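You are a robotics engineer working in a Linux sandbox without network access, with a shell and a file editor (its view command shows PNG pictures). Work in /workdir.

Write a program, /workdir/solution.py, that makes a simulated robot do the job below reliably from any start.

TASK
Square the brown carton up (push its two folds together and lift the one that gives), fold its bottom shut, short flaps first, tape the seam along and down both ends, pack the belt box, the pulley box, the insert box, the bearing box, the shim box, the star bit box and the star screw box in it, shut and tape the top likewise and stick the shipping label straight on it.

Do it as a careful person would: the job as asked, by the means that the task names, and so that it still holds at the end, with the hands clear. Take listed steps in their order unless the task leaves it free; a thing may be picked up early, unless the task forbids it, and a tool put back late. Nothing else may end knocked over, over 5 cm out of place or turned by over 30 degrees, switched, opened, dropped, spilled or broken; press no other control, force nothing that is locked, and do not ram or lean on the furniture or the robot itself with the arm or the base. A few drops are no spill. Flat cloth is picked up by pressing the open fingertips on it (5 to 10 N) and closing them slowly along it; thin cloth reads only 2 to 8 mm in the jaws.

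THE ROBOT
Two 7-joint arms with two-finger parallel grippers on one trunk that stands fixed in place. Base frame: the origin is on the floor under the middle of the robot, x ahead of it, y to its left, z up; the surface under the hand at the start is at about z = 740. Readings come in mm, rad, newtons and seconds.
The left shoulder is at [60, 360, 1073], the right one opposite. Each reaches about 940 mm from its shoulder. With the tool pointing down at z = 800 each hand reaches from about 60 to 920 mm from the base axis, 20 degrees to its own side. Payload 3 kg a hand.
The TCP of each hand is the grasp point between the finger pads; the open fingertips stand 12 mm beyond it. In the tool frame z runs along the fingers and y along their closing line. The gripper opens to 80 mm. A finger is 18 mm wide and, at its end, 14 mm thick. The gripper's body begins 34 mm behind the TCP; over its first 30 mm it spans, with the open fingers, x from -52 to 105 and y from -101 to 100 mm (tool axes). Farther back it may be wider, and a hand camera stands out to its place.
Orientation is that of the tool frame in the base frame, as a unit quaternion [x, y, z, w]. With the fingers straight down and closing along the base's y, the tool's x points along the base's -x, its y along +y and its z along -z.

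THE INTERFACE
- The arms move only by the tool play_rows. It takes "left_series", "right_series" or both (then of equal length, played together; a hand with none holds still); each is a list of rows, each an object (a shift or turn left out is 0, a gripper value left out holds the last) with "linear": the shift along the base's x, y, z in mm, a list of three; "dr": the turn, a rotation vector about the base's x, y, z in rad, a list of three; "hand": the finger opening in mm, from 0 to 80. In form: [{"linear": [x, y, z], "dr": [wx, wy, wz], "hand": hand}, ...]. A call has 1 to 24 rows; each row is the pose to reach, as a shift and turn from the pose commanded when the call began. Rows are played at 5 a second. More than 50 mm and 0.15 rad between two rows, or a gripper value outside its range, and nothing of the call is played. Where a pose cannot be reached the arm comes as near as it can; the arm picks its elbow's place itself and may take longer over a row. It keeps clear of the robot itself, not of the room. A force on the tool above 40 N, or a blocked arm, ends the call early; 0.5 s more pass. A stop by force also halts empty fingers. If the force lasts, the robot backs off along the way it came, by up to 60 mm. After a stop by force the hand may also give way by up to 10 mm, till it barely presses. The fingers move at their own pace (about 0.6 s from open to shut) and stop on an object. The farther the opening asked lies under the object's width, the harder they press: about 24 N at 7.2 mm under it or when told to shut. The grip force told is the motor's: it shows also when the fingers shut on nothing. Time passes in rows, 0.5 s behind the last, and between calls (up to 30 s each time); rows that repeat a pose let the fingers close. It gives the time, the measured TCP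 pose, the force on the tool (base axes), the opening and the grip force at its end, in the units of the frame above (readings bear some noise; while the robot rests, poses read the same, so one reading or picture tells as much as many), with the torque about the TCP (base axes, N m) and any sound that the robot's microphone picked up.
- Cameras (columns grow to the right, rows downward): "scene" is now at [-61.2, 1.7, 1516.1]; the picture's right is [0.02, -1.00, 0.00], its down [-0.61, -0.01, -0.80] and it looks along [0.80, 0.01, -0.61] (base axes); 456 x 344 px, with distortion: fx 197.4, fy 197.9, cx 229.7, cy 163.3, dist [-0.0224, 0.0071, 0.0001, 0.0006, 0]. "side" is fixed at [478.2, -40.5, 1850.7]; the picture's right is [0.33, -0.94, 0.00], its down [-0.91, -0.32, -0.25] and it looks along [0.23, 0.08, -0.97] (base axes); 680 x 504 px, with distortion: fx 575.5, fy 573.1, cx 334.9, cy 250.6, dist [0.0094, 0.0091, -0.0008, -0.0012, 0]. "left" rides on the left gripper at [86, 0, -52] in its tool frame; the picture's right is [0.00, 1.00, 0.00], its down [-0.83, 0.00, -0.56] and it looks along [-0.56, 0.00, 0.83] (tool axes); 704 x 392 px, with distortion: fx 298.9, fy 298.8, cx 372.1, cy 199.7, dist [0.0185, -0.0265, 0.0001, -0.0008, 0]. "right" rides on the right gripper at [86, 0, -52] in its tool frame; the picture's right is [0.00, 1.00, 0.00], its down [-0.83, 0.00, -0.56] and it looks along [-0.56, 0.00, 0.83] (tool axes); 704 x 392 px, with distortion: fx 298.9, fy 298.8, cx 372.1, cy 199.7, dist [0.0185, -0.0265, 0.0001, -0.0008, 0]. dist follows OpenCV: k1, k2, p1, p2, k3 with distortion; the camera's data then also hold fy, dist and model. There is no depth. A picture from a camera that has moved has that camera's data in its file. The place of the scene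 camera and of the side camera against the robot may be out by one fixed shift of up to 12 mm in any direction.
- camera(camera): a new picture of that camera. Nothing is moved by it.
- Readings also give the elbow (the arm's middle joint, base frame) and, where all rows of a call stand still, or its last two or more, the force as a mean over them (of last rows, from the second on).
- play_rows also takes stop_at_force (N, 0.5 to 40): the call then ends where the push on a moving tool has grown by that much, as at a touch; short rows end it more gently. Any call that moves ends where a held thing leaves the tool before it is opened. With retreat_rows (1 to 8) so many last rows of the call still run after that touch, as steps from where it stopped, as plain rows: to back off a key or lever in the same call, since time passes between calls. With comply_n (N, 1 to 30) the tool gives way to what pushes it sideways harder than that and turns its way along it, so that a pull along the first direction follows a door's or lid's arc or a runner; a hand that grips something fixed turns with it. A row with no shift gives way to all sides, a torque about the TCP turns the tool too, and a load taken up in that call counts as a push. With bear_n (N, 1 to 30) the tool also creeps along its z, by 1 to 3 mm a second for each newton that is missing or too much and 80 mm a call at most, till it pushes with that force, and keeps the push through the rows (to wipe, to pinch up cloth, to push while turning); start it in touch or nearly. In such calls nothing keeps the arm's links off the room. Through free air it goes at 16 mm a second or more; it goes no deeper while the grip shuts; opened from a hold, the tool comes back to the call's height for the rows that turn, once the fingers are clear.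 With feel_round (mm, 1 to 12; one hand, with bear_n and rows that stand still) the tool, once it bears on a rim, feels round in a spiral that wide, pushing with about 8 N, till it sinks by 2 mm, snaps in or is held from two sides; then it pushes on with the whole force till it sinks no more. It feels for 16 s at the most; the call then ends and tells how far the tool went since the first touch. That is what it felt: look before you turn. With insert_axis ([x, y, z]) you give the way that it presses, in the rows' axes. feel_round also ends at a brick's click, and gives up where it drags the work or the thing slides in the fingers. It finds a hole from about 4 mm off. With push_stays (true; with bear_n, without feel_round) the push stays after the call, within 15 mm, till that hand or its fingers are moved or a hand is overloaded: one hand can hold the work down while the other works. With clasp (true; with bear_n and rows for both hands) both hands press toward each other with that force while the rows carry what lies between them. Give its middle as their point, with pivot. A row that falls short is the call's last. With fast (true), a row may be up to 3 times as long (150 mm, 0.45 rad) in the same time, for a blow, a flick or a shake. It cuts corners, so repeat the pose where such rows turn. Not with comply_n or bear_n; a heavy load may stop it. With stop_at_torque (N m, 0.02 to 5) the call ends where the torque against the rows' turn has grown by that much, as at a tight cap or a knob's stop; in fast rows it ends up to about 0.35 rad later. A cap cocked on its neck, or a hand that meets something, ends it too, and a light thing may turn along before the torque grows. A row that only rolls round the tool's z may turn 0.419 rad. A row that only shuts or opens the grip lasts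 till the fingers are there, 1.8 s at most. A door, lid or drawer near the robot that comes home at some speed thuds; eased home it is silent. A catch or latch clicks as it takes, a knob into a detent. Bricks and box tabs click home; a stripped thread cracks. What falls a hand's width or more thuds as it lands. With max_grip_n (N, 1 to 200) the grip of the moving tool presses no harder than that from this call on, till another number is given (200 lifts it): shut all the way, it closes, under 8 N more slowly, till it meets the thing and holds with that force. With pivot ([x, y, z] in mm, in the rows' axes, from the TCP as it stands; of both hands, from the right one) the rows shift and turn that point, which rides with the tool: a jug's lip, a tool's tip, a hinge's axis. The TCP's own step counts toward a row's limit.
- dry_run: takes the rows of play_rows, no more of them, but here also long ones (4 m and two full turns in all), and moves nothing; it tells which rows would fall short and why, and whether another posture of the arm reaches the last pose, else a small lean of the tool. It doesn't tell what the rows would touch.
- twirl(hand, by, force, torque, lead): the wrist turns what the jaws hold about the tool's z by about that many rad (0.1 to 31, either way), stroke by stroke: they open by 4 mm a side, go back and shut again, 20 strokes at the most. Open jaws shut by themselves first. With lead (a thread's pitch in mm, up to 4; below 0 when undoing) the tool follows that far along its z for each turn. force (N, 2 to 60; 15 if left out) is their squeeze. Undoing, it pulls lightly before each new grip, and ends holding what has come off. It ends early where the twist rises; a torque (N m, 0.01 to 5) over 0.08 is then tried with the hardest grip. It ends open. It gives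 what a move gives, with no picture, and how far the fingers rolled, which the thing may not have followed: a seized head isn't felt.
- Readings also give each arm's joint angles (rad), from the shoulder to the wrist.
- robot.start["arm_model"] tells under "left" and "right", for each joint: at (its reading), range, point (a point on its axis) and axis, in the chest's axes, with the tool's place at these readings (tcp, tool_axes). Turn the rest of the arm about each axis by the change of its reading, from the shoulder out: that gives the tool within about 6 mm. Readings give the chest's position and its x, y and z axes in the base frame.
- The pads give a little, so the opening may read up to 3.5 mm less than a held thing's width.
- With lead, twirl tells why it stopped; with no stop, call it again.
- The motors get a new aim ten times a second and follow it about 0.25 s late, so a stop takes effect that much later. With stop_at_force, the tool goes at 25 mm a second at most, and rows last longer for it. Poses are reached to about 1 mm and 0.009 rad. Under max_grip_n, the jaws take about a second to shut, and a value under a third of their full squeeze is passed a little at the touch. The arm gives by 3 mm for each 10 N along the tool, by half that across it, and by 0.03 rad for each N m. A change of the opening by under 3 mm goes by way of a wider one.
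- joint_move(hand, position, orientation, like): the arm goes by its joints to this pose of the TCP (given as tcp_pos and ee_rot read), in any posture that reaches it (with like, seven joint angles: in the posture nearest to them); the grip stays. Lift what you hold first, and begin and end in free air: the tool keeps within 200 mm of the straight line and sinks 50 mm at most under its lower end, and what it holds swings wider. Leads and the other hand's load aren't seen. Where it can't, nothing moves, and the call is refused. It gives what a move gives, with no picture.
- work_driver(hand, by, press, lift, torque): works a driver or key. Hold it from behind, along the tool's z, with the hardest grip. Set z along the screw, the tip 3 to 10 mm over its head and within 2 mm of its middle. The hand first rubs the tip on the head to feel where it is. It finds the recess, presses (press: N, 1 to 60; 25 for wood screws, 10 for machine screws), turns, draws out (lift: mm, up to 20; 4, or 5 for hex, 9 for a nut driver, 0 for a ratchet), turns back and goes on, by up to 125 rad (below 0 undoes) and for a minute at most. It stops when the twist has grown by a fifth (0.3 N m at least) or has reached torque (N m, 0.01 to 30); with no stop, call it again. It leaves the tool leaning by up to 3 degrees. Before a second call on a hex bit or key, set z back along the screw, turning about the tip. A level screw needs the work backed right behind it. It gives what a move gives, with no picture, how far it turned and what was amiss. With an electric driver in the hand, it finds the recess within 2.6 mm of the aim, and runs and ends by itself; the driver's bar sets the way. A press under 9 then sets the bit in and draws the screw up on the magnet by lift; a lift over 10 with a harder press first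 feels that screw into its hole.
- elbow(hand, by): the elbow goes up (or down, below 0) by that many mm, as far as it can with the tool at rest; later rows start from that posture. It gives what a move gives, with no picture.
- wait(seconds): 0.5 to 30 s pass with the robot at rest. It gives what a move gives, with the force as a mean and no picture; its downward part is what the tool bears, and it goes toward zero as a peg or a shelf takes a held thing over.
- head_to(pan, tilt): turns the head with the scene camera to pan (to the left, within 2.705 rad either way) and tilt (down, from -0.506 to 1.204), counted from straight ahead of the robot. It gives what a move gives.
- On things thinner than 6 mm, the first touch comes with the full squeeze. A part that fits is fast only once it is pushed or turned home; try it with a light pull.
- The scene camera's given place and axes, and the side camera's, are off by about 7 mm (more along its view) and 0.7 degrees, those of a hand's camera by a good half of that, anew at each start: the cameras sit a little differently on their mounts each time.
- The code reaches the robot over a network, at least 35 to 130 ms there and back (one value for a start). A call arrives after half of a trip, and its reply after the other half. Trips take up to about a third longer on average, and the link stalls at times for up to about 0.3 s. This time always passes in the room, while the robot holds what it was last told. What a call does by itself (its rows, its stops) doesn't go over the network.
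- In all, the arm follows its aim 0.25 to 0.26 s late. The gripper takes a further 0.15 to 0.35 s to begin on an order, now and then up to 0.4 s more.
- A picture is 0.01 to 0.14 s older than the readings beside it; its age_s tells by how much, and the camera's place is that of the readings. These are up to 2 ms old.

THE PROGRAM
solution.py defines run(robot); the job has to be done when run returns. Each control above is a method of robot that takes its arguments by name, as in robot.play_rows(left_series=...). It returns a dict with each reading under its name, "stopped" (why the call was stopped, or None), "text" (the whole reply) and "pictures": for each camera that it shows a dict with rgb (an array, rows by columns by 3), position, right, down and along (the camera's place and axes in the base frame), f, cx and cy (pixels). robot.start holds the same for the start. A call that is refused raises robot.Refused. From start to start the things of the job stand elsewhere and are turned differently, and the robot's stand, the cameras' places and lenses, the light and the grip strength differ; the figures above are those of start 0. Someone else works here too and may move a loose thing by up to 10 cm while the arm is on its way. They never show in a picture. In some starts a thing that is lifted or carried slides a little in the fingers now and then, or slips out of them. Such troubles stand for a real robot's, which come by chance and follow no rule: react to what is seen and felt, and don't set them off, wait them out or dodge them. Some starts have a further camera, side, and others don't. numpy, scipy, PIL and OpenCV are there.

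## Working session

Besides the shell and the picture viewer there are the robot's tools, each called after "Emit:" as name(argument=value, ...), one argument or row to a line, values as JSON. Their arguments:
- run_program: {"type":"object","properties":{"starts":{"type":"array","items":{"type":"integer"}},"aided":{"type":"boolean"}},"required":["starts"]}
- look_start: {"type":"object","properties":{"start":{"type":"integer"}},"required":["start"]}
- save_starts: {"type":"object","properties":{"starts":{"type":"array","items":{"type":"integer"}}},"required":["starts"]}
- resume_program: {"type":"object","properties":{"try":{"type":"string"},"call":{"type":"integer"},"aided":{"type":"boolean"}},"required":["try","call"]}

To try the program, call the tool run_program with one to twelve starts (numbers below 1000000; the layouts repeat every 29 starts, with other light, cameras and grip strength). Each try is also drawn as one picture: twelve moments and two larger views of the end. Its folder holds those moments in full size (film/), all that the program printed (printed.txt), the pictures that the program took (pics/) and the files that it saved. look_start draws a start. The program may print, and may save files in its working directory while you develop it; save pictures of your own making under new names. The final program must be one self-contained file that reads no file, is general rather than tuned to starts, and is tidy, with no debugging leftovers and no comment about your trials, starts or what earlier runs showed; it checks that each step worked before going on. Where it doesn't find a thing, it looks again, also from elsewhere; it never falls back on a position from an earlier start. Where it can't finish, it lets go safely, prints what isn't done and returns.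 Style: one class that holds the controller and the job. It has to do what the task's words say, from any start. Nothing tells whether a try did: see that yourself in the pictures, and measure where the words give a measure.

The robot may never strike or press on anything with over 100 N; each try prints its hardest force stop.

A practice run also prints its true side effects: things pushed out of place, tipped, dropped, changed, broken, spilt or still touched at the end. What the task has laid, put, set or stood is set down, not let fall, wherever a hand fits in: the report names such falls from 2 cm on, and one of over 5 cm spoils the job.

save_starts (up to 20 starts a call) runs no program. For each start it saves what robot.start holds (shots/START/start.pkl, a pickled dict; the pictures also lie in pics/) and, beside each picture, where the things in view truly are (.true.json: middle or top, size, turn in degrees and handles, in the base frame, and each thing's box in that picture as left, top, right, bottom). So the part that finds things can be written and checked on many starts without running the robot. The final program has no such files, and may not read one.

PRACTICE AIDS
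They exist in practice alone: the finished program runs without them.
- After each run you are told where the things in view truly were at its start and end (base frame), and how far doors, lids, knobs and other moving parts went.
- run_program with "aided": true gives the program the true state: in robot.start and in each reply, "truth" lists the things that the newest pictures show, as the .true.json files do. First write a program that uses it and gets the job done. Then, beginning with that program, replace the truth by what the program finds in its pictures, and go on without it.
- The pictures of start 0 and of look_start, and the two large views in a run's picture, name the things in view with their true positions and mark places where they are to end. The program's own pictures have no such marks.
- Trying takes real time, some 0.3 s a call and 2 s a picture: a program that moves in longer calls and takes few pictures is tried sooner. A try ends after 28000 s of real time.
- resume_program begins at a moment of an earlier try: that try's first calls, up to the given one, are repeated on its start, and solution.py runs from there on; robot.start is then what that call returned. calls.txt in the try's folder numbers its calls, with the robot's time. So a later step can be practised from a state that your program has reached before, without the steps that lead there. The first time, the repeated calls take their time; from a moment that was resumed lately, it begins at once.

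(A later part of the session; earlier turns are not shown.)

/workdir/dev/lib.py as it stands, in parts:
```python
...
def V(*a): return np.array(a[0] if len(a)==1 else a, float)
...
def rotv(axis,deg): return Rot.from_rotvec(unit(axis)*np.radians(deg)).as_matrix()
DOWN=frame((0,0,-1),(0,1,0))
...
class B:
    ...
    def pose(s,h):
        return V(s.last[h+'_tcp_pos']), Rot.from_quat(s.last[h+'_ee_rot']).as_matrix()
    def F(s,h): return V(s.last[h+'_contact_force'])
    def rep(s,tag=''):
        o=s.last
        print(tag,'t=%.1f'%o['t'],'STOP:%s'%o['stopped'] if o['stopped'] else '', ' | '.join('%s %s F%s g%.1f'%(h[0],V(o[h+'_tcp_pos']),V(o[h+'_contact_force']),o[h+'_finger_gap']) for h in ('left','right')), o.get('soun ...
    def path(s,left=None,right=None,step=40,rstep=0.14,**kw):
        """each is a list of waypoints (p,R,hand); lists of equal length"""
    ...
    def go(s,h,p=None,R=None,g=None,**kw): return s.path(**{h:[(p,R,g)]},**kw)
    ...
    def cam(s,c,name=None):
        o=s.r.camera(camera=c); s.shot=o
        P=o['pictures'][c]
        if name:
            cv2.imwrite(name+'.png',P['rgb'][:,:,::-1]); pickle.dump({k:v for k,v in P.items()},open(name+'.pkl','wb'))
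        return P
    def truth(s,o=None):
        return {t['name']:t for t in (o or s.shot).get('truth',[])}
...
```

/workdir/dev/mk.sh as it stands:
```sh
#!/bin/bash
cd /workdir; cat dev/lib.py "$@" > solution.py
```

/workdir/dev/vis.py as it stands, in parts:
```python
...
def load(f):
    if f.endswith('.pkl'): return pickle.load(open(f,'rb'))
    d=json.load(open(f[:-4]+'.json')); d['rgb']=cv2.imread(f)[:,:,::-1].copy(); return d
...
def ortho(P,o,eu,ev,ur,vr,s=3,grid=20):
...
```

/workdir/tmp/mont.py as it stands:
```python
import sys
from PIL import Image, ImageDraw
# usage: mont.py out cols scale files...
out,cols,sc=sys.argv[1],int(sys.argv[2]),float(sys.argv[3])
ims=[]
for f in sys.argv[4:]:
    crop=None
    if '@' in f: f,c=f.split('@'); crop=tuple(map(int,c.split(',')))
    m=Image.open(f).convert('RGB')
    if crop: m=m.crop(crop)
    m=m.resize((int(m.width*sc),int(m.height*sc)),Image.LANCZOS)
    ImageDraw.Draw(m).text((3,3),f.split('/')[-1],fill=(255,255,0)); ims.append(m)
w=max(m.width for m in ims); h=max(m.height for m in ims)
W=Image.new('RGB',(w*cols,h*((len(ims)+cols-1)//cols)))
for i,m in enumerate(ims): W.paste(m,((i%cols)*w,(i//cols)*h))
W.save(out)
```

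View /workdir/tmp/a.png

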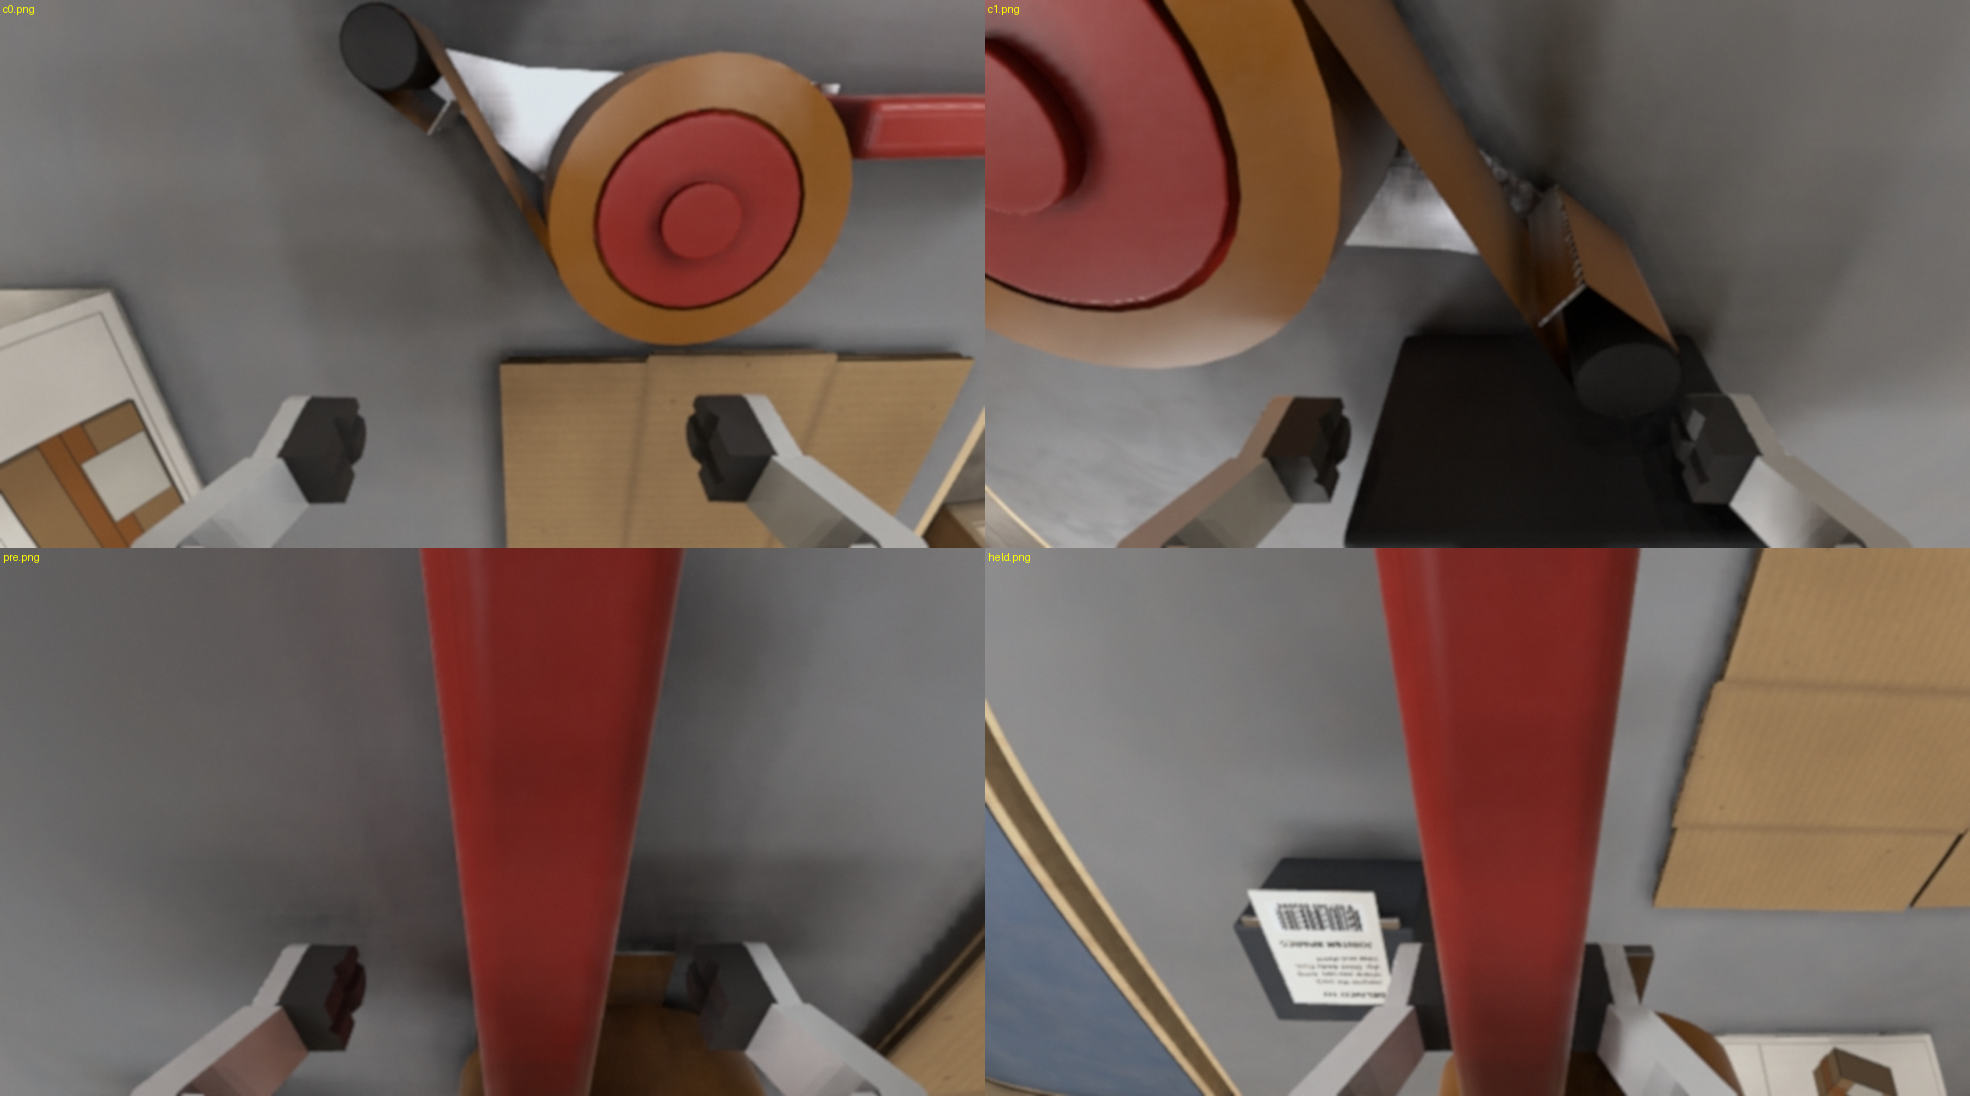

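View /workdir/tmp/b.png

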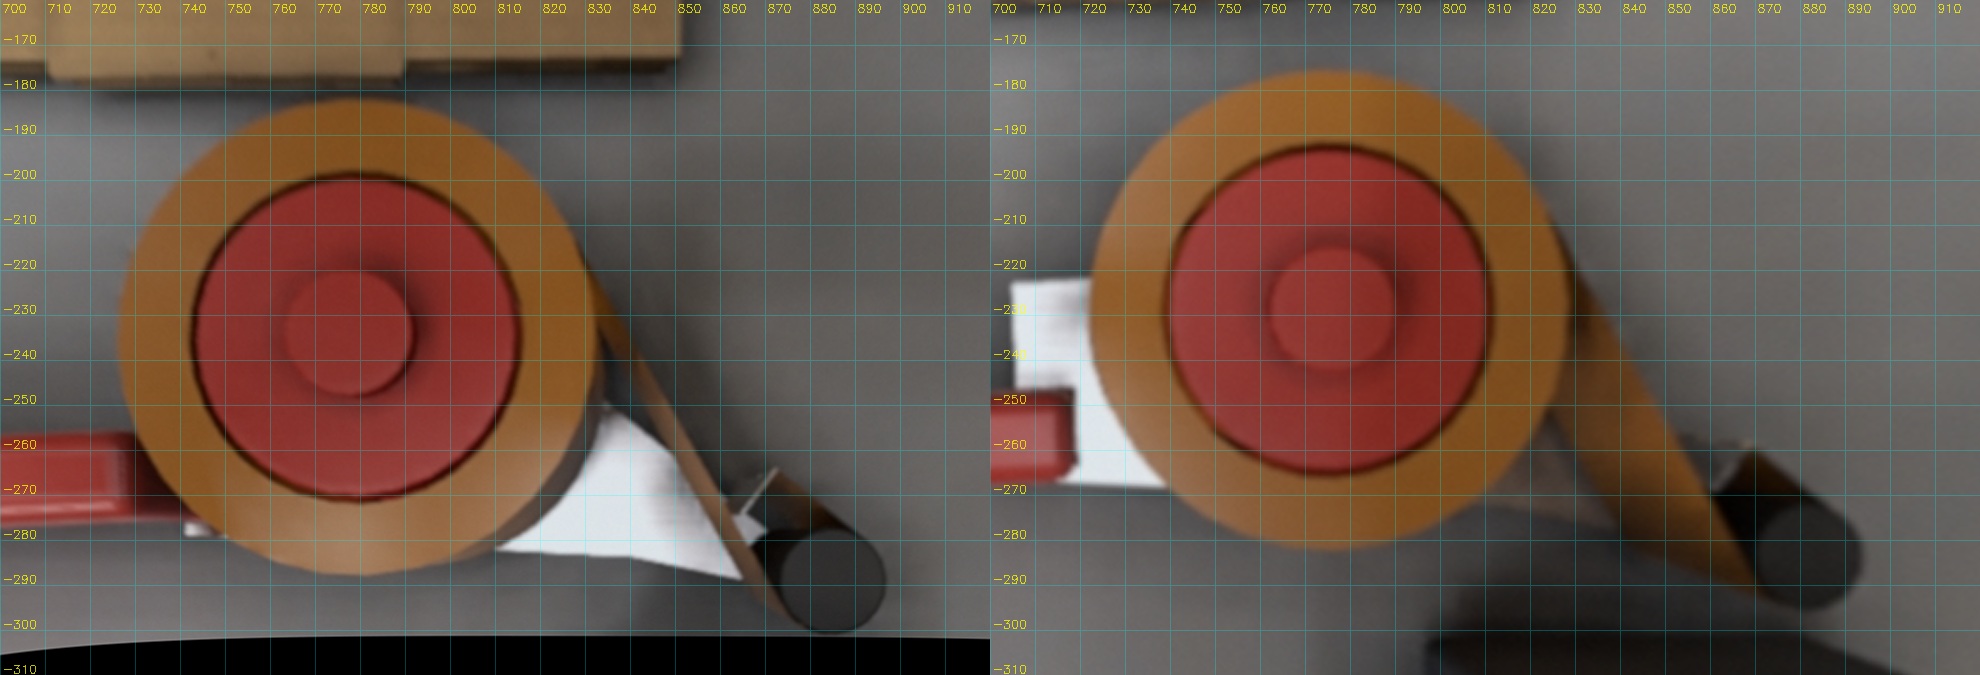

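```bash
cd /workdir; cat > dev/kin.py <<'E'
import numpy as np, pickle
from scipy.spatial.transform import Rotation as Rot
from scipy.optimize import least_squares
_S=pickle.load(open('/workdir/shots/0/start.pkl','rb'))
M=_S['arm_model']; CH=np.array([0,0,1073.])
def rod(a,t):
    K=np.array([[0,-a[2],a[1]],[a[2],0,-a[0]],[-a[1],a[0],0]]); return np.eye(3)+np.sin(t)*K+(1-np.cos(t))*K@K
def fk(h,q,full=False):
    m=M[h]; R=np.eye(3); t=np.zeros(3); P=[];A=[]
    for i in range(7):
        a=np.array(m['axis'][i]); a=a/np.linalg.norm(a); p=np.array(m['point'][i])
        P.append(R@p+t+CH); A.append(R@a)
        Ri=rod(a,q[i]-m['at'][i]); t=R@(p-Ri@p)+t; R=R@Ri
    p=R@np.array(m['tcp'])+t+CH; Rt=R@np.array(m['tool_axes']).T
    return (p,Rt,np.array(P),np.array(A)) if full else (p,Rt)
def ik(h,p,R,q0,it=60,qn=None):
    lim=np.array(M[h]['range']); q=np.array(q0,float); mid=lim.mean(1); half=(lim[:,1]-lim[:,0])/2
    for k in range(it):
        pp,RR,P,A=fk(h,q,True)
        e=np.r_[(p-pp)/300,Rot.from_matrix(R@RR.T).as_rotvec()]
        J=np.r_[np.cross(A,pp-P).T/300,A.T]
        Ji=J.T@np.linalg.inv(J@J.T+1e-3*np.eye(6))
        dq=Ji@e
        if k<it-15:
            g=-((q-mid)/half)**5*0.3 if qn is None else (np.array(qn)-q)*0.2
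            dq+=(np.eye(7)-Ji@J)@g
        n=np.abs(dq).max()
        if n>0.3: dq*=0.3/n
        q=np.clip(q+dq,lim[:,0],lim[:,1])
    pp,RR=fk(h,q)
    err=np.linalg.norm(p-pp)+200*np.linalg.norm(Rot.from_matrix(R@RR.T).as_rotvec())
    return q,err,np.minimum(q-lim[:,0],lim[:,1]-q).min()
def sols(h,p,R,n=12,seed=0):
    lim=np.array(M[h]['range']); rs=np.random.RandomState(seed); out=[]
    for i in range(n):
        q0=np.array(M['left']['at']) if i==0 else lim[:,0]+(lim[:,1]-lim[:,0])*rs.uniform(0.15,0.85,7)
        q,e,m=ik(h,np.array(p,float),R,q0,80)
        if e<1: out.append((m,q,fk(h,q,True)[2][3]))
    return sorted(out,key=lambda a:-a[0])
E
python3 -c "
import sys; sys.path.insert(0,'dev')
from vis import *
import glob
o=[]
for s in (5,0,1,2,3,4):
    o.append(ortho(load(f'shots/{s}/pics/000_side.png'),(0,0,740),(0,-1,0),(1,0,0),(-750,750),(450,1300),0.66,100))
cv2.imwrite('tmp/a.png',np.vstack([np.hstack(o[0:2]),np.hstack(o[2:4]),np.hstack(o[4:6])]))"
```

```text
(no output)
```

View /workdir/tmp/a.png

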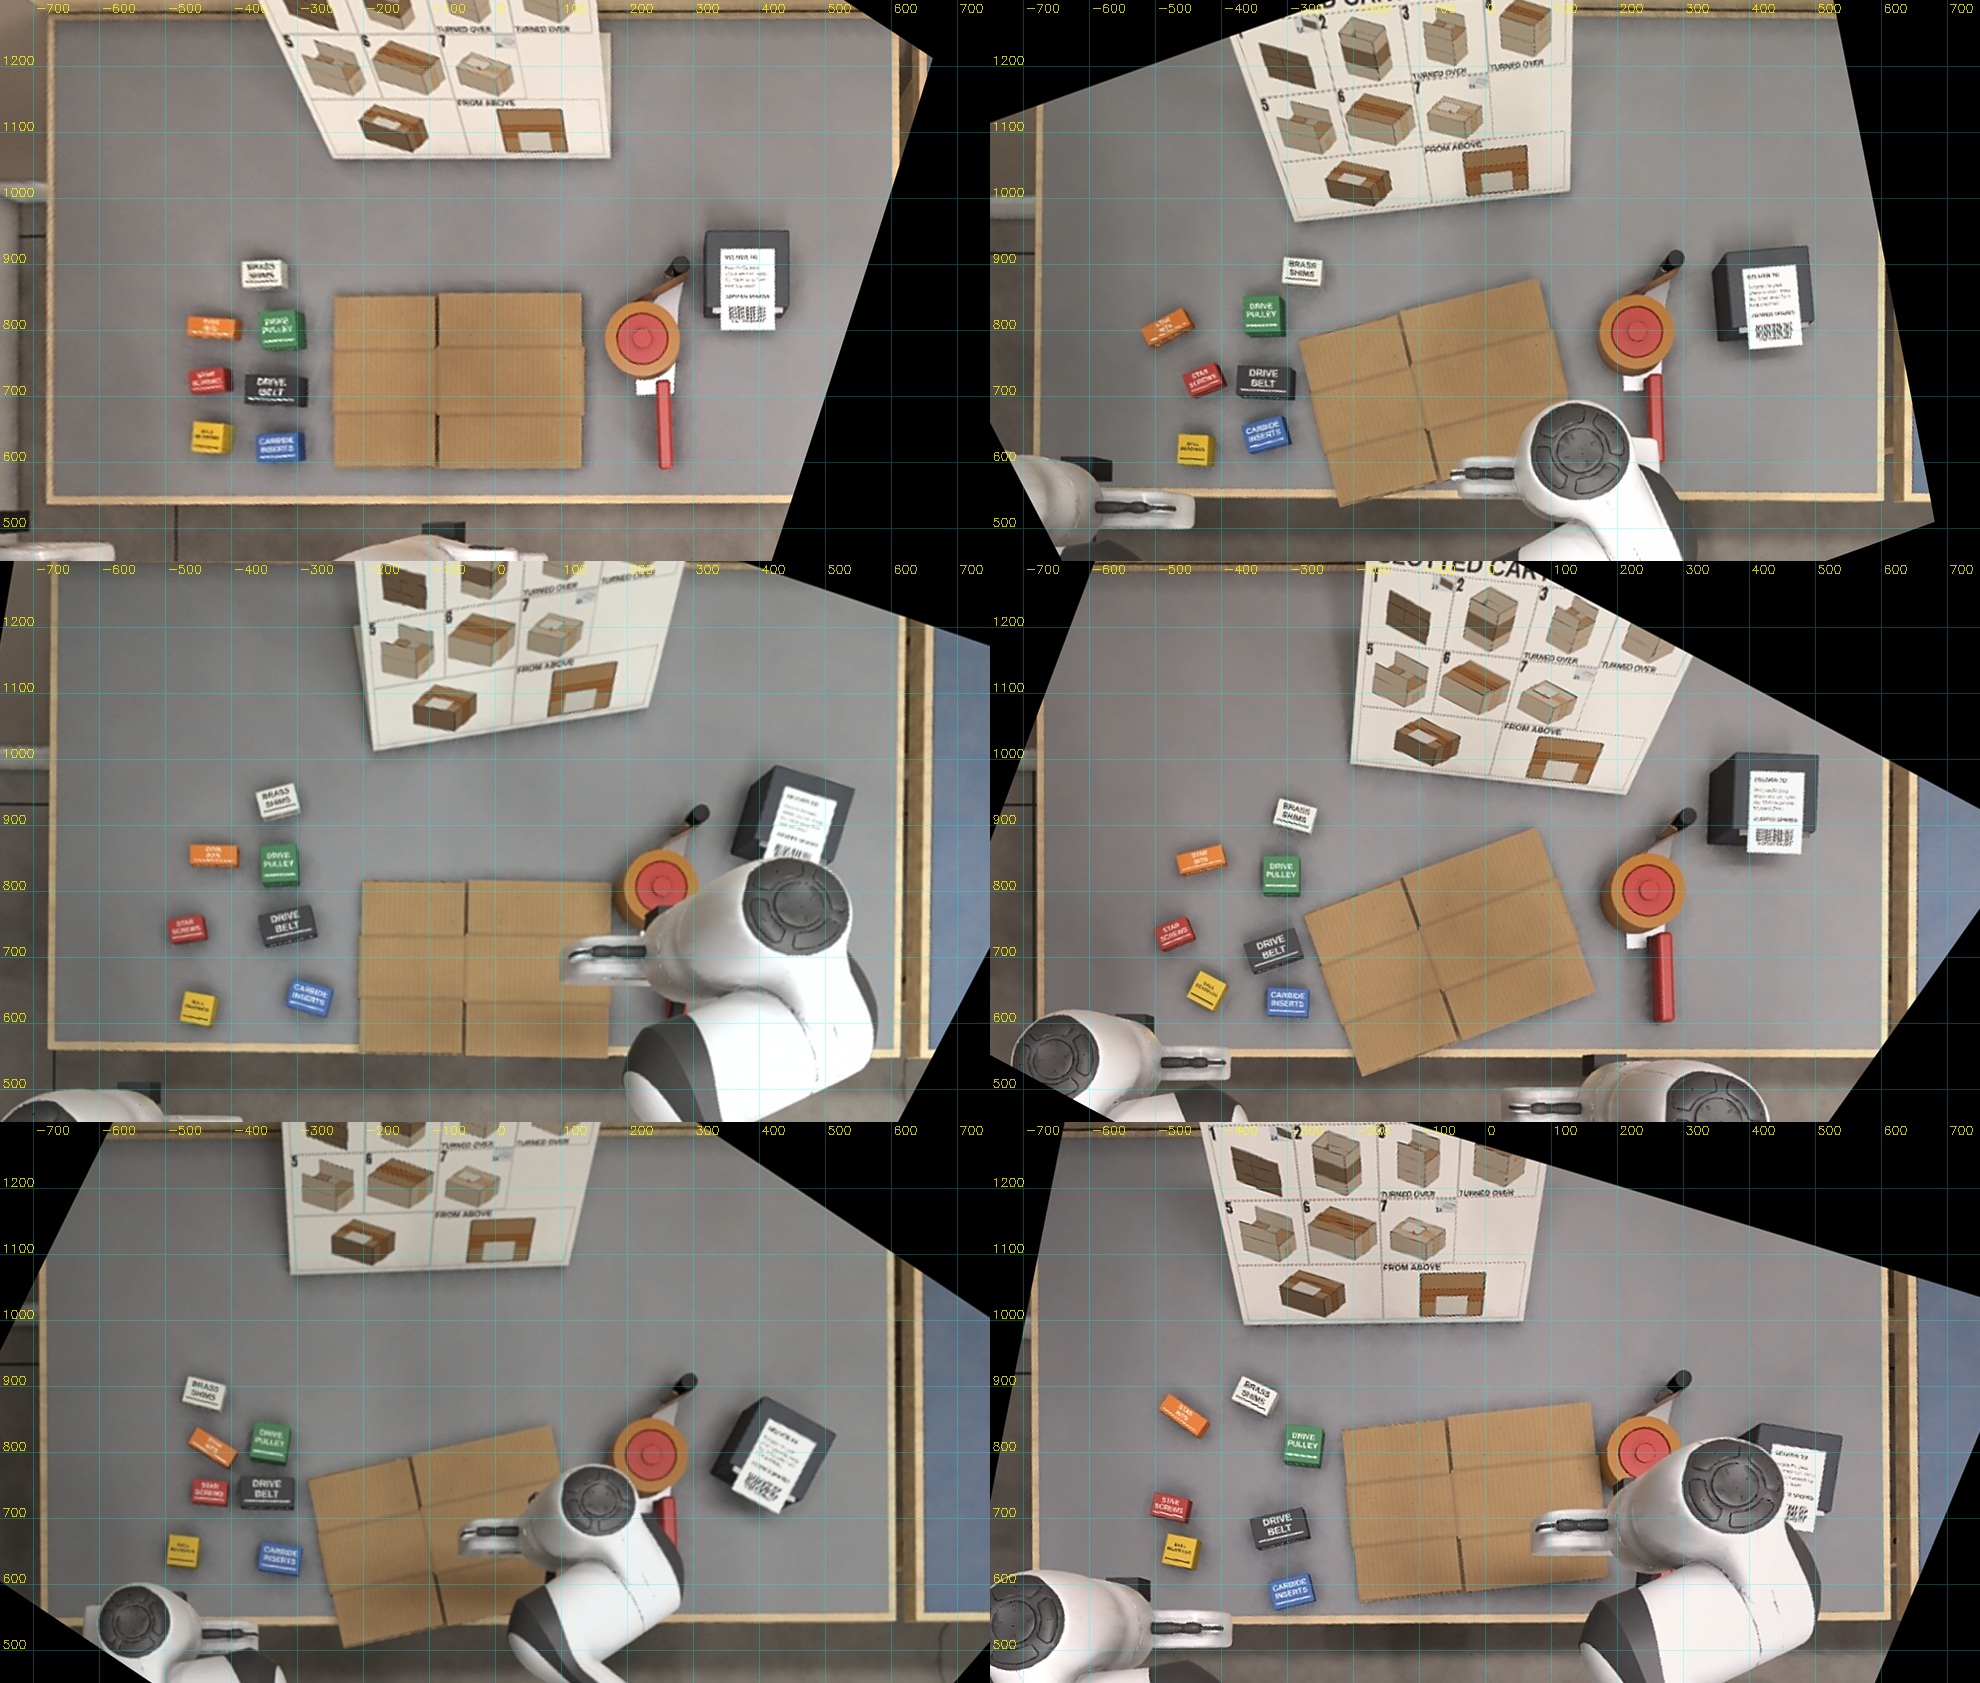

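```bash
cd /workdir; cat >> dev/lib.py <<'E'
    def tr(s,*keys,cam='side',name=None):
        s.cam(cam,name); T=s.truth(); out=[]
        for n,t in T.items():
            if any(k in n for k in keys) and 'inside' not in n:
                out.append('%s %s %s'%(n.replace('brown carton','C'),[int(v) for v in t['centre']], t['now'] if 'now' in t else 'yaw%s tilt%s'%(t['yaw'],t['tilt'])))
        print('   T:','; '.join(sorted(out))); return T
    def hold(s,h,g,n=3): return s.path(**{h:[(None,None,g)]*n})
E
cat > dev/e3.py <<'E'
def run(robot):
    b=B(robot)
    RL=rotv(Z,-90)@DOWN; RR=rotv(Z,90)@DOWN
    b.path(left=[((725,200,850),RL,0),((725,200,775),RL,0)],right=[((725,-100,850),RR,0),((725,-100,775),RR,0)]); b.rep()
    for h in ('left','right'):
        b.go(h,b.cmd[h][0]-Z*25,stop_at_force=5,step=3); b.rep(h)
    for h in ('left','right'):
        b.go(h,b.cmd[h][0]-Z*2); b.rep(h)
    d=V(-120,-45,0)
    b.path(left=[(b.cmd['left'][0]+d,)],right=[(b.cmd['right'][0]+d,)],step=15); b.rep('dragged')
    b.path(left=[(b.cmd['left'][0]+Z*40,)],right=[(b.cmd['right'][0]+Z*40,)])
    b.path(left=[((605,220,800),),((605,220,755),)],right=[((605,-210,800),),((605,-210,755),)],step=20); b.rep()
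    T=b.tr('carton',name='a')
    b.cam('left','l0'); b.cam('right','r0')
    b.go('left',(605,203,755),step=4); b.rep()
    b.go('right',(605,-180,755),stop_at_force=5,step=3); b.rep()
    p=b.cmd['right'][0]
    c=p+Y*160
    for a in (3,6,10,15,20,30,40,50):
        ar=np.radians(a)
        b.go('right',c+V(0,-160*np.cos(ar)+1.5,160*np.sin(ar)),step=5); b.rep(a)
        if a in (6,20,50): b.tr('wall',name='s%d'%a); b.cam('left','l%d'%a); b.cam('right','r%d'%a)
E
dev/mk.sh dev/e3.py
```

```text
(no output)
```

Emit:
run_program(
  starts=[5],
  aided=true,
)

```text
start 5: the program ran to its end; ended at 30 s after 30 calls; force stops 0; side effects: none; picture: runs/005_start5/film.png
truly, at the start (base frame, mm): brown carton middle [725.0, 130.0, 742.0], turned -90.0 degrees; belt box middle [710.0, 320.0, 754.0], turned -92.0 degrees; brown carton inside top [680.0, 130.0, 823.0], turned -90.0 degrees; pulley box middle [800.0, 310.0, 755.0], turned -86.0 degrees; insert box middle [625.0, 315.0, 751.0], turned -87.0 degrees; bearing box middle [640.0, 415.0, 754.0], turned -95.0 degrees; shim box middle [885.0, 340.0, 750.0], turned -88.0 degrees; star bit box middle [805.0, 415.0, 750.0], turned -94.0 degrees; star screw box middle [725.0, 420.0, 751.0], turned -84.0 degrees; shipping label middle [845.0, -380.0, 815.0], turned -90.0 degrees; brown carton back bottom flap middle [634.0, -30.0, 751.0], turned to 0.0 degrees (shut 90.0, open 0.0); brown carton back wall middle [725.0, -30.0, 751.0], turned to 178.0 degrees (shut 90.0, open 0.0); brown carton front bottom flap middle [634.0, 130.0, 742.0], turned to 0.0 degrees (shut 90.0, open 0.0); brown carton left bottom flap middle [638.0, 160.0, 748.0], turned to 0.0 degrees (shut 90.0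, open 0.0); brown carton left wall middle [725.0, 160.0, 748.0], turned to 2.0 degrees (shut 90.0, open 0.0); red tape gun middle [744.0, -241.0, 769.0], turned 2.0 degrees
truly, at the end (base frame, mm): brown carton middle [606.0, 85.0, 742.0], turned -90.0 degrees; belt box middle [710.0, 320.0, 754.0], turned -92.0 degrees; brown carton inside top [561.0, 85.0, 823.0], turned -90.0 degrees; pulley box middle [800.0, 310.0, 755.0], turned -86.0 degrees; insert box middle [625.0, 315.0, 751.0], turned -87.0 degrees; bearing box middle [640.0, 415.0, 754.0], turned -95.0 degrees; shim box middle [885.0, 340.0, 750.0], turned -88.0 degrees; star bit box middle [805.0, 415.0, 750.0], turned -94.0 degrees; star screw box middle [725.0, 420.0, 751.0], turned -84.0 degrees; shipping label middle [845.0, -380.0, 815.0], turned -90.0 degrees; brown carton left wall middle [606.0, 115.0, 748.0], turned to 2.0 degrees (shut 90.0, open 0.0); brown carton left top flap middle [693.0, 115.0, 748.0], turned to 0.0 degrees (shut 90.0, open 0.0); brown carton left bottom flap middle [518.0, 115.0, 748.0], turned to 0.0 degrees (shut 90.0, open 0.0); brown carton right wall middle [606.0, -105.0, 745.0], turned to 2.0 degrees (shut 90.0, open 0.0); brown carton back wall middle [606.0, -75.0, 751.0], turned to 178.0 degrees (shut 90.0, open 0.0); brown carton front top flap middle [697.0, 85.0, 742.0], turned to 0.0 degrees (shut 90.0, open 0.0)
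truly, parts that move: brown carton back bottom flap turns from 90 (shut) to 0 (open) degrees: 0 at the start, 0 to 0 on the way, 0 at the end; brown carton back wall turns from 90 (shut) to 0 (open) degrees: 178 at the start, 178 to 178 on the way, 178 at the end; brown carton front bottom flap turns from 90 (shut) to 0 (open) degrees: 0 at the start, 0 to 0.1 on the way, 0.1 at the end; brown carton left bottom flap turns from 90 (shut) to 0 (open) degrees: 0 at the start, 0 to 0 on the way, 0 at the end; brown carton left wall turns from 90 (shut) to 0 (open) degrees: 2 at the start, 2 to 2 on the way, 2 at the end; brown carton left top flap turns from 90 (shut) to 0 (open) degrees: 0 at the start, 0 to 0 on the way, 0 at the end; brown carton front top flap turns from 90 (shut) to 0 (open) degrees: 0 at the start, 0 to 0 on the way, 0 at the end; brown carton right wall turns from 90 (shut) to 0 (open) degrees: 2 at the start, 2 to 2 on the way, 2 at the end
ght t=7.3 STOP:stopped in row 7 (right hand): the force on the tool changed by as much as was asked; the commanded pose now lies on the row's line, as far along as the tool got l [725.1 199.1 762.6] F[-0.3  1.   0.6] g0.2 | r [ 722.6 -100.6  764.4] F[-0.5 -0.1  1.5] g0.0 
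left t=8.1  l [725.3 198.9 761.5] F[-0.8  1.   1.5] g0.2 | r [ 721.8 -101.6  765.3] F[0.3 1.8 1.1] g0.0 
right t=8.8  l [725.3 198.9 761.7] F[-0.9 -0.2  2.8] g0.2 | r [ 721.9 -101.6  765. ] F[-0.2  0.2  4.5] g0.0 
dragged t=11.2  l [602.8 153.2 762.6] F[0.5 0.  4.5] g0.2 | r [ 603.7 -147.4  764.2] F[0.5 3.  6.7] g0.0 
 t=14.1  l [605.1 219.5 755.2] F[-1.  -0.3  0.1] g0.2 | r [ 604.3 -209.8  755.9] F[0.2 0.  0. ] g0.0 
   T: C [606, 84, 742] yaw-90.0 tilt0; C back bottom flap [515, -76, 751] 0.0; C back wall [607, -76, 751] 178.0; C front top flap [697, 85, 742] 0.0; C left bottom flap [518, 114, 748] 0.0; C left top flap [693, 115, 748] 0.0; C left wall [606, 114, 748] 2.0
 t=15.9  l [604.8 202.9 756.7] F[-0.1 -0.7  0.4] g0.2 | r [ 604.2 -210.2  755.8] F[ 0.  -0.7  0.4] g0.0 
 t=18.1 STOP:stopped in row 8 (right hand): the force on the tool changed by as much as was asked; the commanded pose now lies on the row's line, as far along as the tool got l [605.3 204.8 757. ] F[-0.2  1.2 -0.3] g0.2 | r [ 605.6 -192.6  755.7] F[-0.3 -1.2 -0.1] g0.0 
3 t=19.1  l [605.3 205.2 756.9] F[ 0.6  1.8 -0.2] g0.2 | r [ 604.3 -192.3  764. ] F[ 0.  -2.3 -0.9] g0.0 
6 t=20.0  l [605.6 203.9 756.9] F[-0.8  0.9 -0.2] g0.2 | r [ 603.4 -190.5  772.2] F[-0.1 -0.1  0.2] g0.0 
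   T: C back wall [606, -75, 751] 178.0; C left wall [606, 115, 748] 2.0; C right wall [606, -105, 745] 2.0
10 t=21.5  l [605.7 204.1 756.8] F[-0.1 -0.5  0.6] g0.2 | r [ 603.8 -189.7  782.9] F[-0.4 -0.5 -0.7] g0.0 
15 t=22.6  l [605.7 204.1 756.8] F[0.7 0.4 0.5] g0.2 | r [ 602.8 -186.7  796.2] F[ 0.  -0.1 -0.2] g0.0 
20 t=23.8  l [605.6 204.1 756.9] F[-0.3 -0.2  0.3] g0.2 | r [ 604.5 -182.   810.1] F[-0.6 -0.6 -0.1] g0.0 
   T: C back wall [606, -75, 751] 178.0; C left wall [606, 115, 748] 2.0; C right wall [606, -105, 745] 2.0
30 t=25.8  l [605.7 204.1 756.8] F[-0.3  0.5 -0.3] g0.2 | r [ 604.  -171.5  834.9] F[ 1.5 -0.6 -0.1] g0.0 
40 t=27.6  l [605.6 204.1 756.9] F[0.1 0.2 0.1] g0.2 | r [ 603.5 -153.8  859. ] F[ 0.  -0.4 -0.3] g0.0 
50 t=29.3  l [605.7 204.1 756.9] F[0.8 0.7 0.3] g0.2 | r [ 604.8 -135.   878.4] F[-0.7  0.4  0. ] g0.0 
   T: C back wall [606, -75, 751] 178.0; C left wall [606, 115, 748] 2.0; C right wall [606, -105, 745] 2.0
```

```bash
cd /workdir/runs/005_start5; python3 ../../tmp/mont.py ../../tmp/a.png 2 1.2 l6.png r6.png s6.png film/09*.png; cat calls.txt | tr '\n' ';'
```

```text
1 3.5 s play_rows;2 5.4 s play_rows;3 7.3 s play_rows;4 8.1 s play_rows;5 8.8 s play_rows;6 11.2 s play_rows;7 12.1 s play_rows;8 14.1 s play_rows;9 14.1 s camera;10 14.2 s camera;11 14.3 s camera;12 15.9 s play_rows;13 18.1 s play_rows;14 19.1 s play_rows;15 20.0 s play_rows;16 20.1 s camera;17 20.2 s camera;18 20.3 s camera;19 21.5 s play_rows;20 22.6 s play_rows;21 23.8 s play_rows;22 23.8 s camera;23 23.9 s camera;24 24.0 s camera;25 25.8 s play_rows;26 27.6 s play_rows;27 29.3 s play_rows;28 29.4 s camera;29 29.4 s camera;30 29.5 s camera;
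```

View /workdir/tmp/a.png

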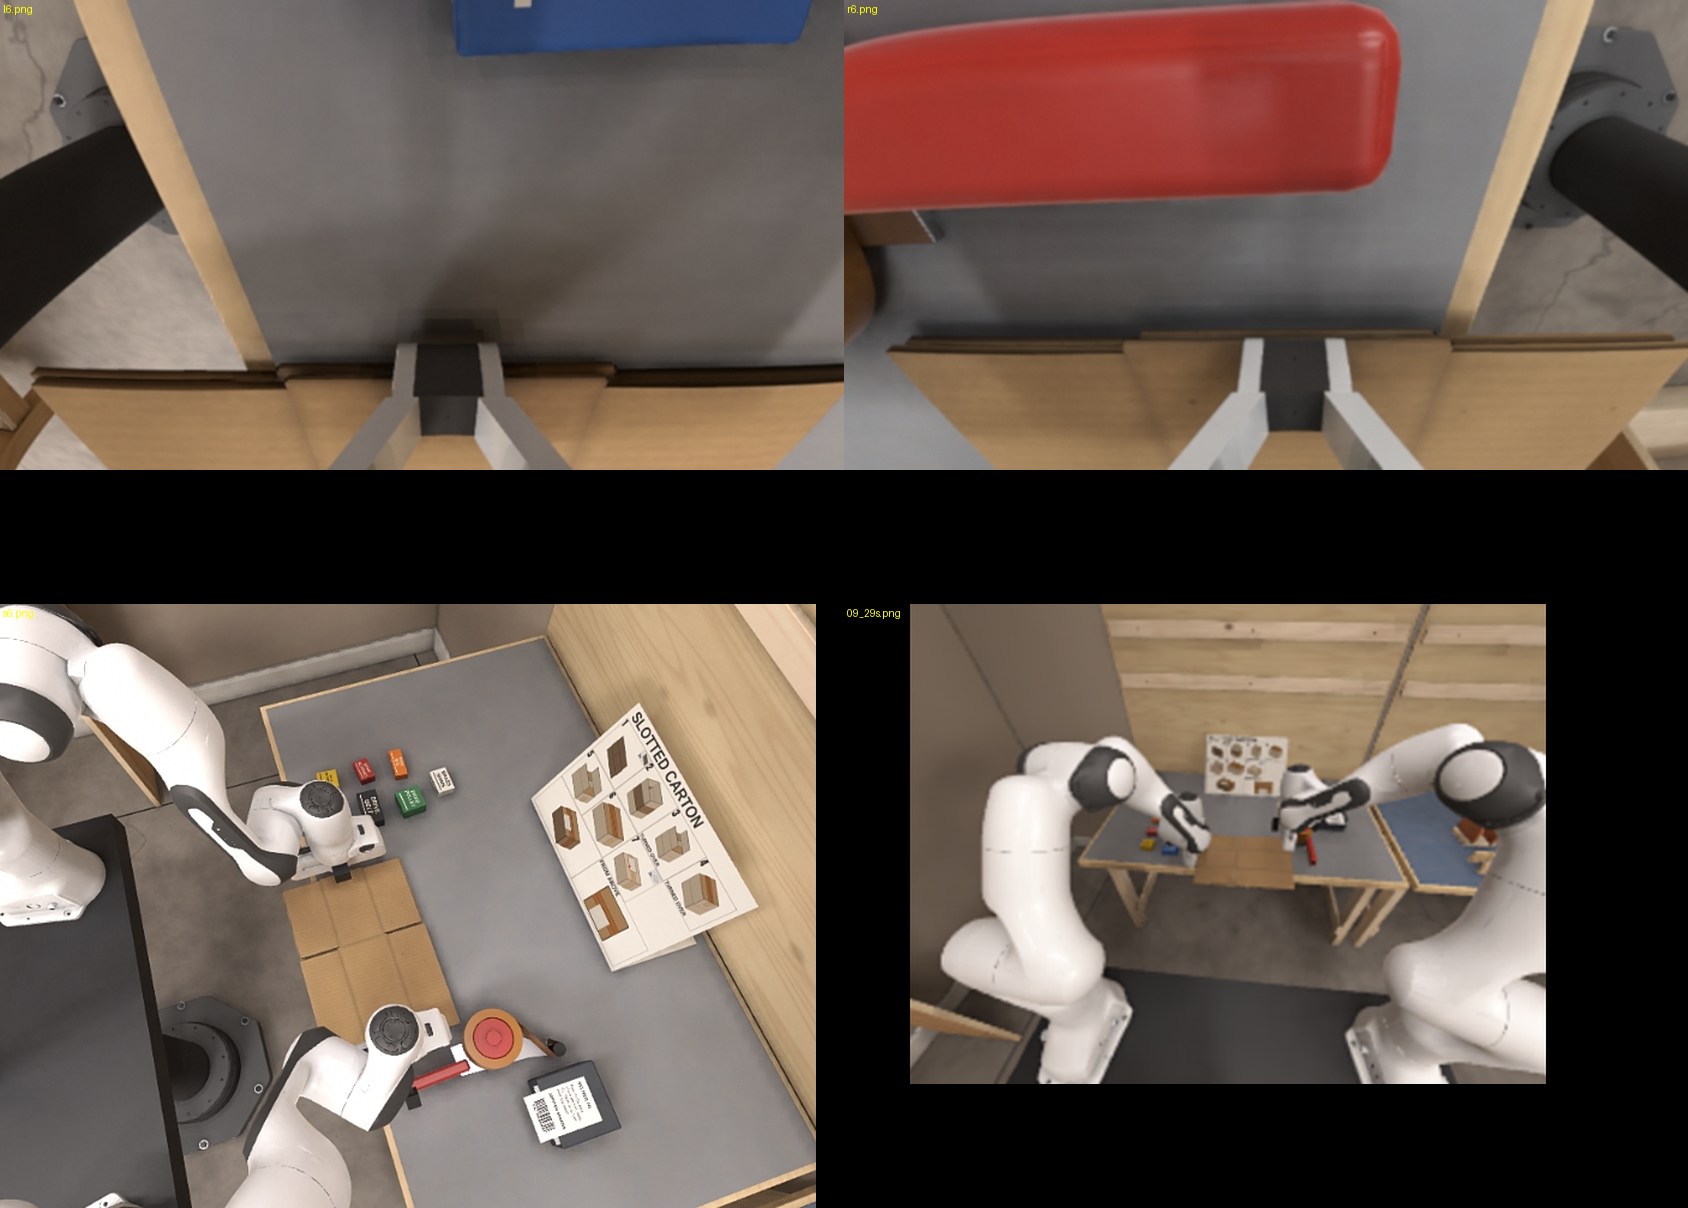

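```bash
cd /workdir; cat > dev/e4.py <<'E'
def run(robot):
    b=B(robot)
    b.go('left',(605,204,754),step=4); b.rep()
    b.go('right',(605,-200,754),step=4); b.rep()
    for y in (-194,-192,-190,-188):
        b.go('right',(605,y,754),step=3); b.rep(y)
    p=b.cmd['right'][0]
    c=p+Y*160
    for a in (2,4,6,10,15,20,30,40,50):
        ar=np.radians(a)
        b.go('right',c+V(0,-160*np.cos(ar),160*np.sin(ar)),step=5); b.rep(a)
        if a in (6,20,50): b.tr('wall',name='s%d'%a); b.cam('left','l%d'%a); b.cam('right','r%d'%a)
E
dev/mk.sh dev/e4.py
```

```text
(no output)
```

Emit:
resume_program(
  try="005_start5",
  call=8,
  aided=true,
)

```text
start 5: the program ran to its end; ended at 33 s after 24 calls; force stops 1, the hardest at 42 N; side effects: none; picture: runs/006_start5/film.png
truly, at the start (base frame, mm): brown carton middle [725.0, 130.0, 742.0], turned -90.0 degrees; belt box middle [710.0, 320.0, 754.0], turned -92.0 degrees; brown carton inside top [680.0, 130.0, 823.0], turned -90.0 degrees; pulley box middle [800.0, 310.0, 755.0], turned -86.0 degrees; insert box middle [625.0, 315.0, 751.0], turned -87.0 degrees; bearing box middle [640.0, 415.0, 754.0], turned -95.0 degrees; shim box middle [885.0, 340.0, 750.0], turned -88.0 degrees; star bit box middle [805.0, 415.0, 750.0], turned -94.0 degrees; star screw box middle [725.0, 420.0, 751.0], turned -84.0 degrees; shipping label middle [845.0, -380.0, 815.0], turned -90.0 degrees; brown carton back bottom flap middle [634.0, -30.0, 751.0], turned to 0.0 degrees (shut 90.0, open 0.0); brown carton back wall middle [725.0, -30.0, 751.0], turned to 178.0 degrees (shut 90.0, open 0.0); brown carton front bottom flap middle [634.0, 130.0, 742.0], turned to 0.0 degrees (shut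 90.0, open 0.0); brown carton left bottom flap middle [638.0, 160.0, 748.0], turned to 0.0 degrees (shut 90.0, open 0.0); brown carton left wall middle [725.0, 160.0, 748.0], turned to 2.0 degrees (shut 90.0, open 0.0); red tape gun middle [744.0, -241.0, 769.0], turned 2.0 degrees
truly, at the end (base frame, mm): brown carton middle [608.0, 101.0, 742.0], turned -90.0 degrees; belt box middle [710.0, 320.0, 754.0], turned -92.0 degrees; brown carton inside top [563.0, 100.0, 823.0], turned -90.0 degrees; pulley box middle [800.0, 310.0, 755.0], turned -86.0 degrees; insert box middle [625.0, 315.0, 751.0], turned -87.0 degrees; bearing box middle [640.0, 415.0, 754.0], turned -95.0 degrees; shim box middle [885.0, 340.0, 750.0], turned -88.0 degrees; star bit box middle [805.0, 415.0, 750.0], turned -94.0 degrees; star screw box middle [725.0, 420.0, 751.0], turned -84.0 degrees; shipping label middle [845.0, -380.0, 815.0], turned -90.0 degrees; brown carton left wall middle [608.0, 131.0, 748.0], turned to 2.0 degrees (shut 90.0, open 0.0); brown carton left bottom flap middle [520.0, 130.0, 748.0], turned to 0.1 degrees (shut 90.0, open 0.0); brown carton left top flap middle [695.0, 131.0, 748.0], turned to 0.1 degrees (shut 90.0, open 0.0); brown carton right wall middle [609.0, -90.0, 745.0], turned to 2.0 degrees (shut 90.0, open 0.0); brown carton back wall middle [609.0, -59.0, 751.0], turned to 178.0 degrees (shut 90.0, open 0.0); brown carton front bottom flap middle [516.0, 100.0, 742.0], turned to -0.0 degrees (shut 90.0, open 0.0)
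truly, parts that move: brown carton back bottom flap turns from 90 (shut) to 0 (open) degrees: 0 at the start, 0 to 0 on the way, 0 at the end; brown carton back wall turns from 90 (shut) to 0 (open) degrees: 178 at the start, 177.9 to 178 on the way, 178 at the end; brown carton front bottom flap turns from 90 (shut) to 0 (open) degrees: 0 at the start, 0 to 0.1 on the way, -0 at the end; brown carton left bottom flap turns from 90 (shut) to 0 (open) degrees: 0 at the start, 0 to 0.1 on the way, 0.1 at the end; brown carton left wall turns from 90 (shut) to 0 (open) degrees: 2 at the start, 2 to 2.1 on the way, 2 at the end; brown carton left top flap turns from 90 (shut) to 0 (open) degrees: 0 at the start, 0 to 0.1 on the way, 0.1 at the end; brown carton front top flap turns from 90 (shut) to 0 (open) degrees: 0 at the start, 0 to 0 on the way, 0 at the end; brown carton right wall turns from 90 (shut) to 0 (open) degrees: 2 at the start, 2 to 2.1 on the way, 2 at the end
 t=15.4  l [605.1 204.3 755.1] F[-0.3  0.4  0.2] g0.2 | r [ 604.2 -210.3  755.7] F[-1.1  1.1 -0.3] g0.0 
 t=16.6  l [605.2 204.5 755.3] F[-0.6  0.   0.3] g0.2 | r [ 606.1 -199.8  754.3] F[-0.6 -0.1  0.1] g0.0 
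-194 t=17.6  l [605.2 204.5 755.2] F[-0.2 -0.2  0.6] g0.2 | r [ 605.5 -194.2  754.3] F[ 0.8 -0.9 -0.2] g0.0 
-192 t=18.3  l [605.5 204.8 755.4] F[-0.7  0.6  0.3] g0.2 | r [ 604.5 -192.6  753.6] F[ 0.4 -0.8  0.4] g0.0 
-190 t=19.1  l [605.5 205.7 755.2] F[0.2 2.2 0.4] g0.2 | r [ 605.3 -192.   753.7] F[-0.9 -3.8  1.1] g0.0 
-188 t=19.9  l [605.6 206.6 755.1] F[ 0.2  5.1 -0.3] g0.2 | r [ 604.1 -190.8  753.6] F[-0.1 -5.8  0.1] g0.0 
2 t=20.8  l [605.4 207.  754.7] F[ 0.9  5.4 -1.2] g0.2 | r [ 605.2 -190.3  758.3] F[-0.9 -6.  -0.9] g0.0 
4 t=21.8  l [605.4 206.9 754.7] F[0.9 5.3 0.2] g0.2 | r [ 606.  -190.3  764.4] F[-0.5 -6.3  0.6] g0.0 
6 t=22.7  l [605.4 207.  754.7] F[ 0.4  5.3 -1.3] g0.2 | r [ 604.6 -189.8  769.9] F[ 0.3 -5.6  0.2] g0.0 
   T: C back wall [607, -71, 763] 178.0; C left wall [606, 119, 752] 2.0
10 t=24.1  l [605.4 206.9 754.7] F[-0.7  5.8 -1.1] g0.2 | r [ 605.3 -189.3  779.4] F[ 0.3 -6.6 -0.4] g0.0 
15 t=25.3  l [605.2 207.9 754.7] F[ 1.3  6.4 -0.2] g0.2 | r [ 604.9 -187.1  794. ] F[ 0.1 -7.  -0.3] g0.0 
  off right [ 1.3 -5.9 -1.5]
20 t=26.5  l [605.6 208.9 754.8] F[ 0.3  9.2 -1. ] g0.2 | r [ 606.3 -184.3  807.2] F[-0.6 -9.   0.6] g0.0 
   T: C back wall [608, -66, 789] 178.0; C left wall [606, 122, 760] 2.1; C right wall [608, -97, 787] 2.0
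  off right [ 0.4 -6.   1.1]
30 t=28.7  l [605.9 215.2 754.9] F[ 0.1 21.8  0.3] g0.2 | r [ 605.4 -172.6  835.1] F[ -1.5 -25.1   5. ] g0.0 
40 t=30.7 STOP:stopped in row 7 (right hand): the force on the tool passed its limit at 42 N (the readings are from after the stop); the commanded pose is now the measured one l [606.5 221.  754.5] F[ 0.1 -0.6  0.4] g0.2 | r [ 606.7 -160.7  854.7] F[-0.7  0.1  0.8] g3.4 
50 t=32.9  l [606.6 221.1 754.4] F[0.  0.1 0.9] g0.2 | r [ 604.6 -131.9  875.6] F[ 0.4 -0.4 -0.1] g0.2 
   T: C back wall [609, -59, 751] 178.0; C left wall [608, 131, 748] 2.0; C right wall [609, -90, 745] 2.0
```

```bash
cd /workdir; cat > dev/e4.py <<'E'
def run(robot):
    b=B(robot)
    RL0=rotv(Z,-90)@DOWN; RR0=rotv(Z,90)@DOWN
    def tilt(h): return np.degrees(Rot.from_matrix(b.pose(h)[1]@b.cmd[h][1].T).as_rotvec())
    for tl,tr_,zl,zr,lift in ((0,0,754,754,0),(0,0,754,754,6),(10,10,754,754,6),(10,10,754,760.5,6)):
        RL=rotv(X,-tl)@RL0; RR=rotv(X,tr_)@RR0
        b.path(left=[((605,215,zl),RL)],right=[((605,-205,zr),RR)],step=8)
        b.path(left=[((605,204,zl),RL)],right=[((605,-194,zr),RR)],step=4); b.rep('-- %s'%((tl,tr_,zl,zr,lift),))
        for k,d in enumerate((5,10,14,16.5)):
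            ok=b.path(left=[((605,204-d,zl),RL)],right=[((605,-194+d,zr+lift*k/3),RR)],step=2); b.rep(d)
            if k in(1,3): b.tr('wall'); print(tilt('left'),tilt('right'))
            if not ok or abs(b.F('left')[1])>32: break
        b.path(left=[((605,204,zl),RL)],right=[((605,-194,zr),RR)],step=4)
E
dev/mk.sh dev/e4.py
```

```text
(no output)
```

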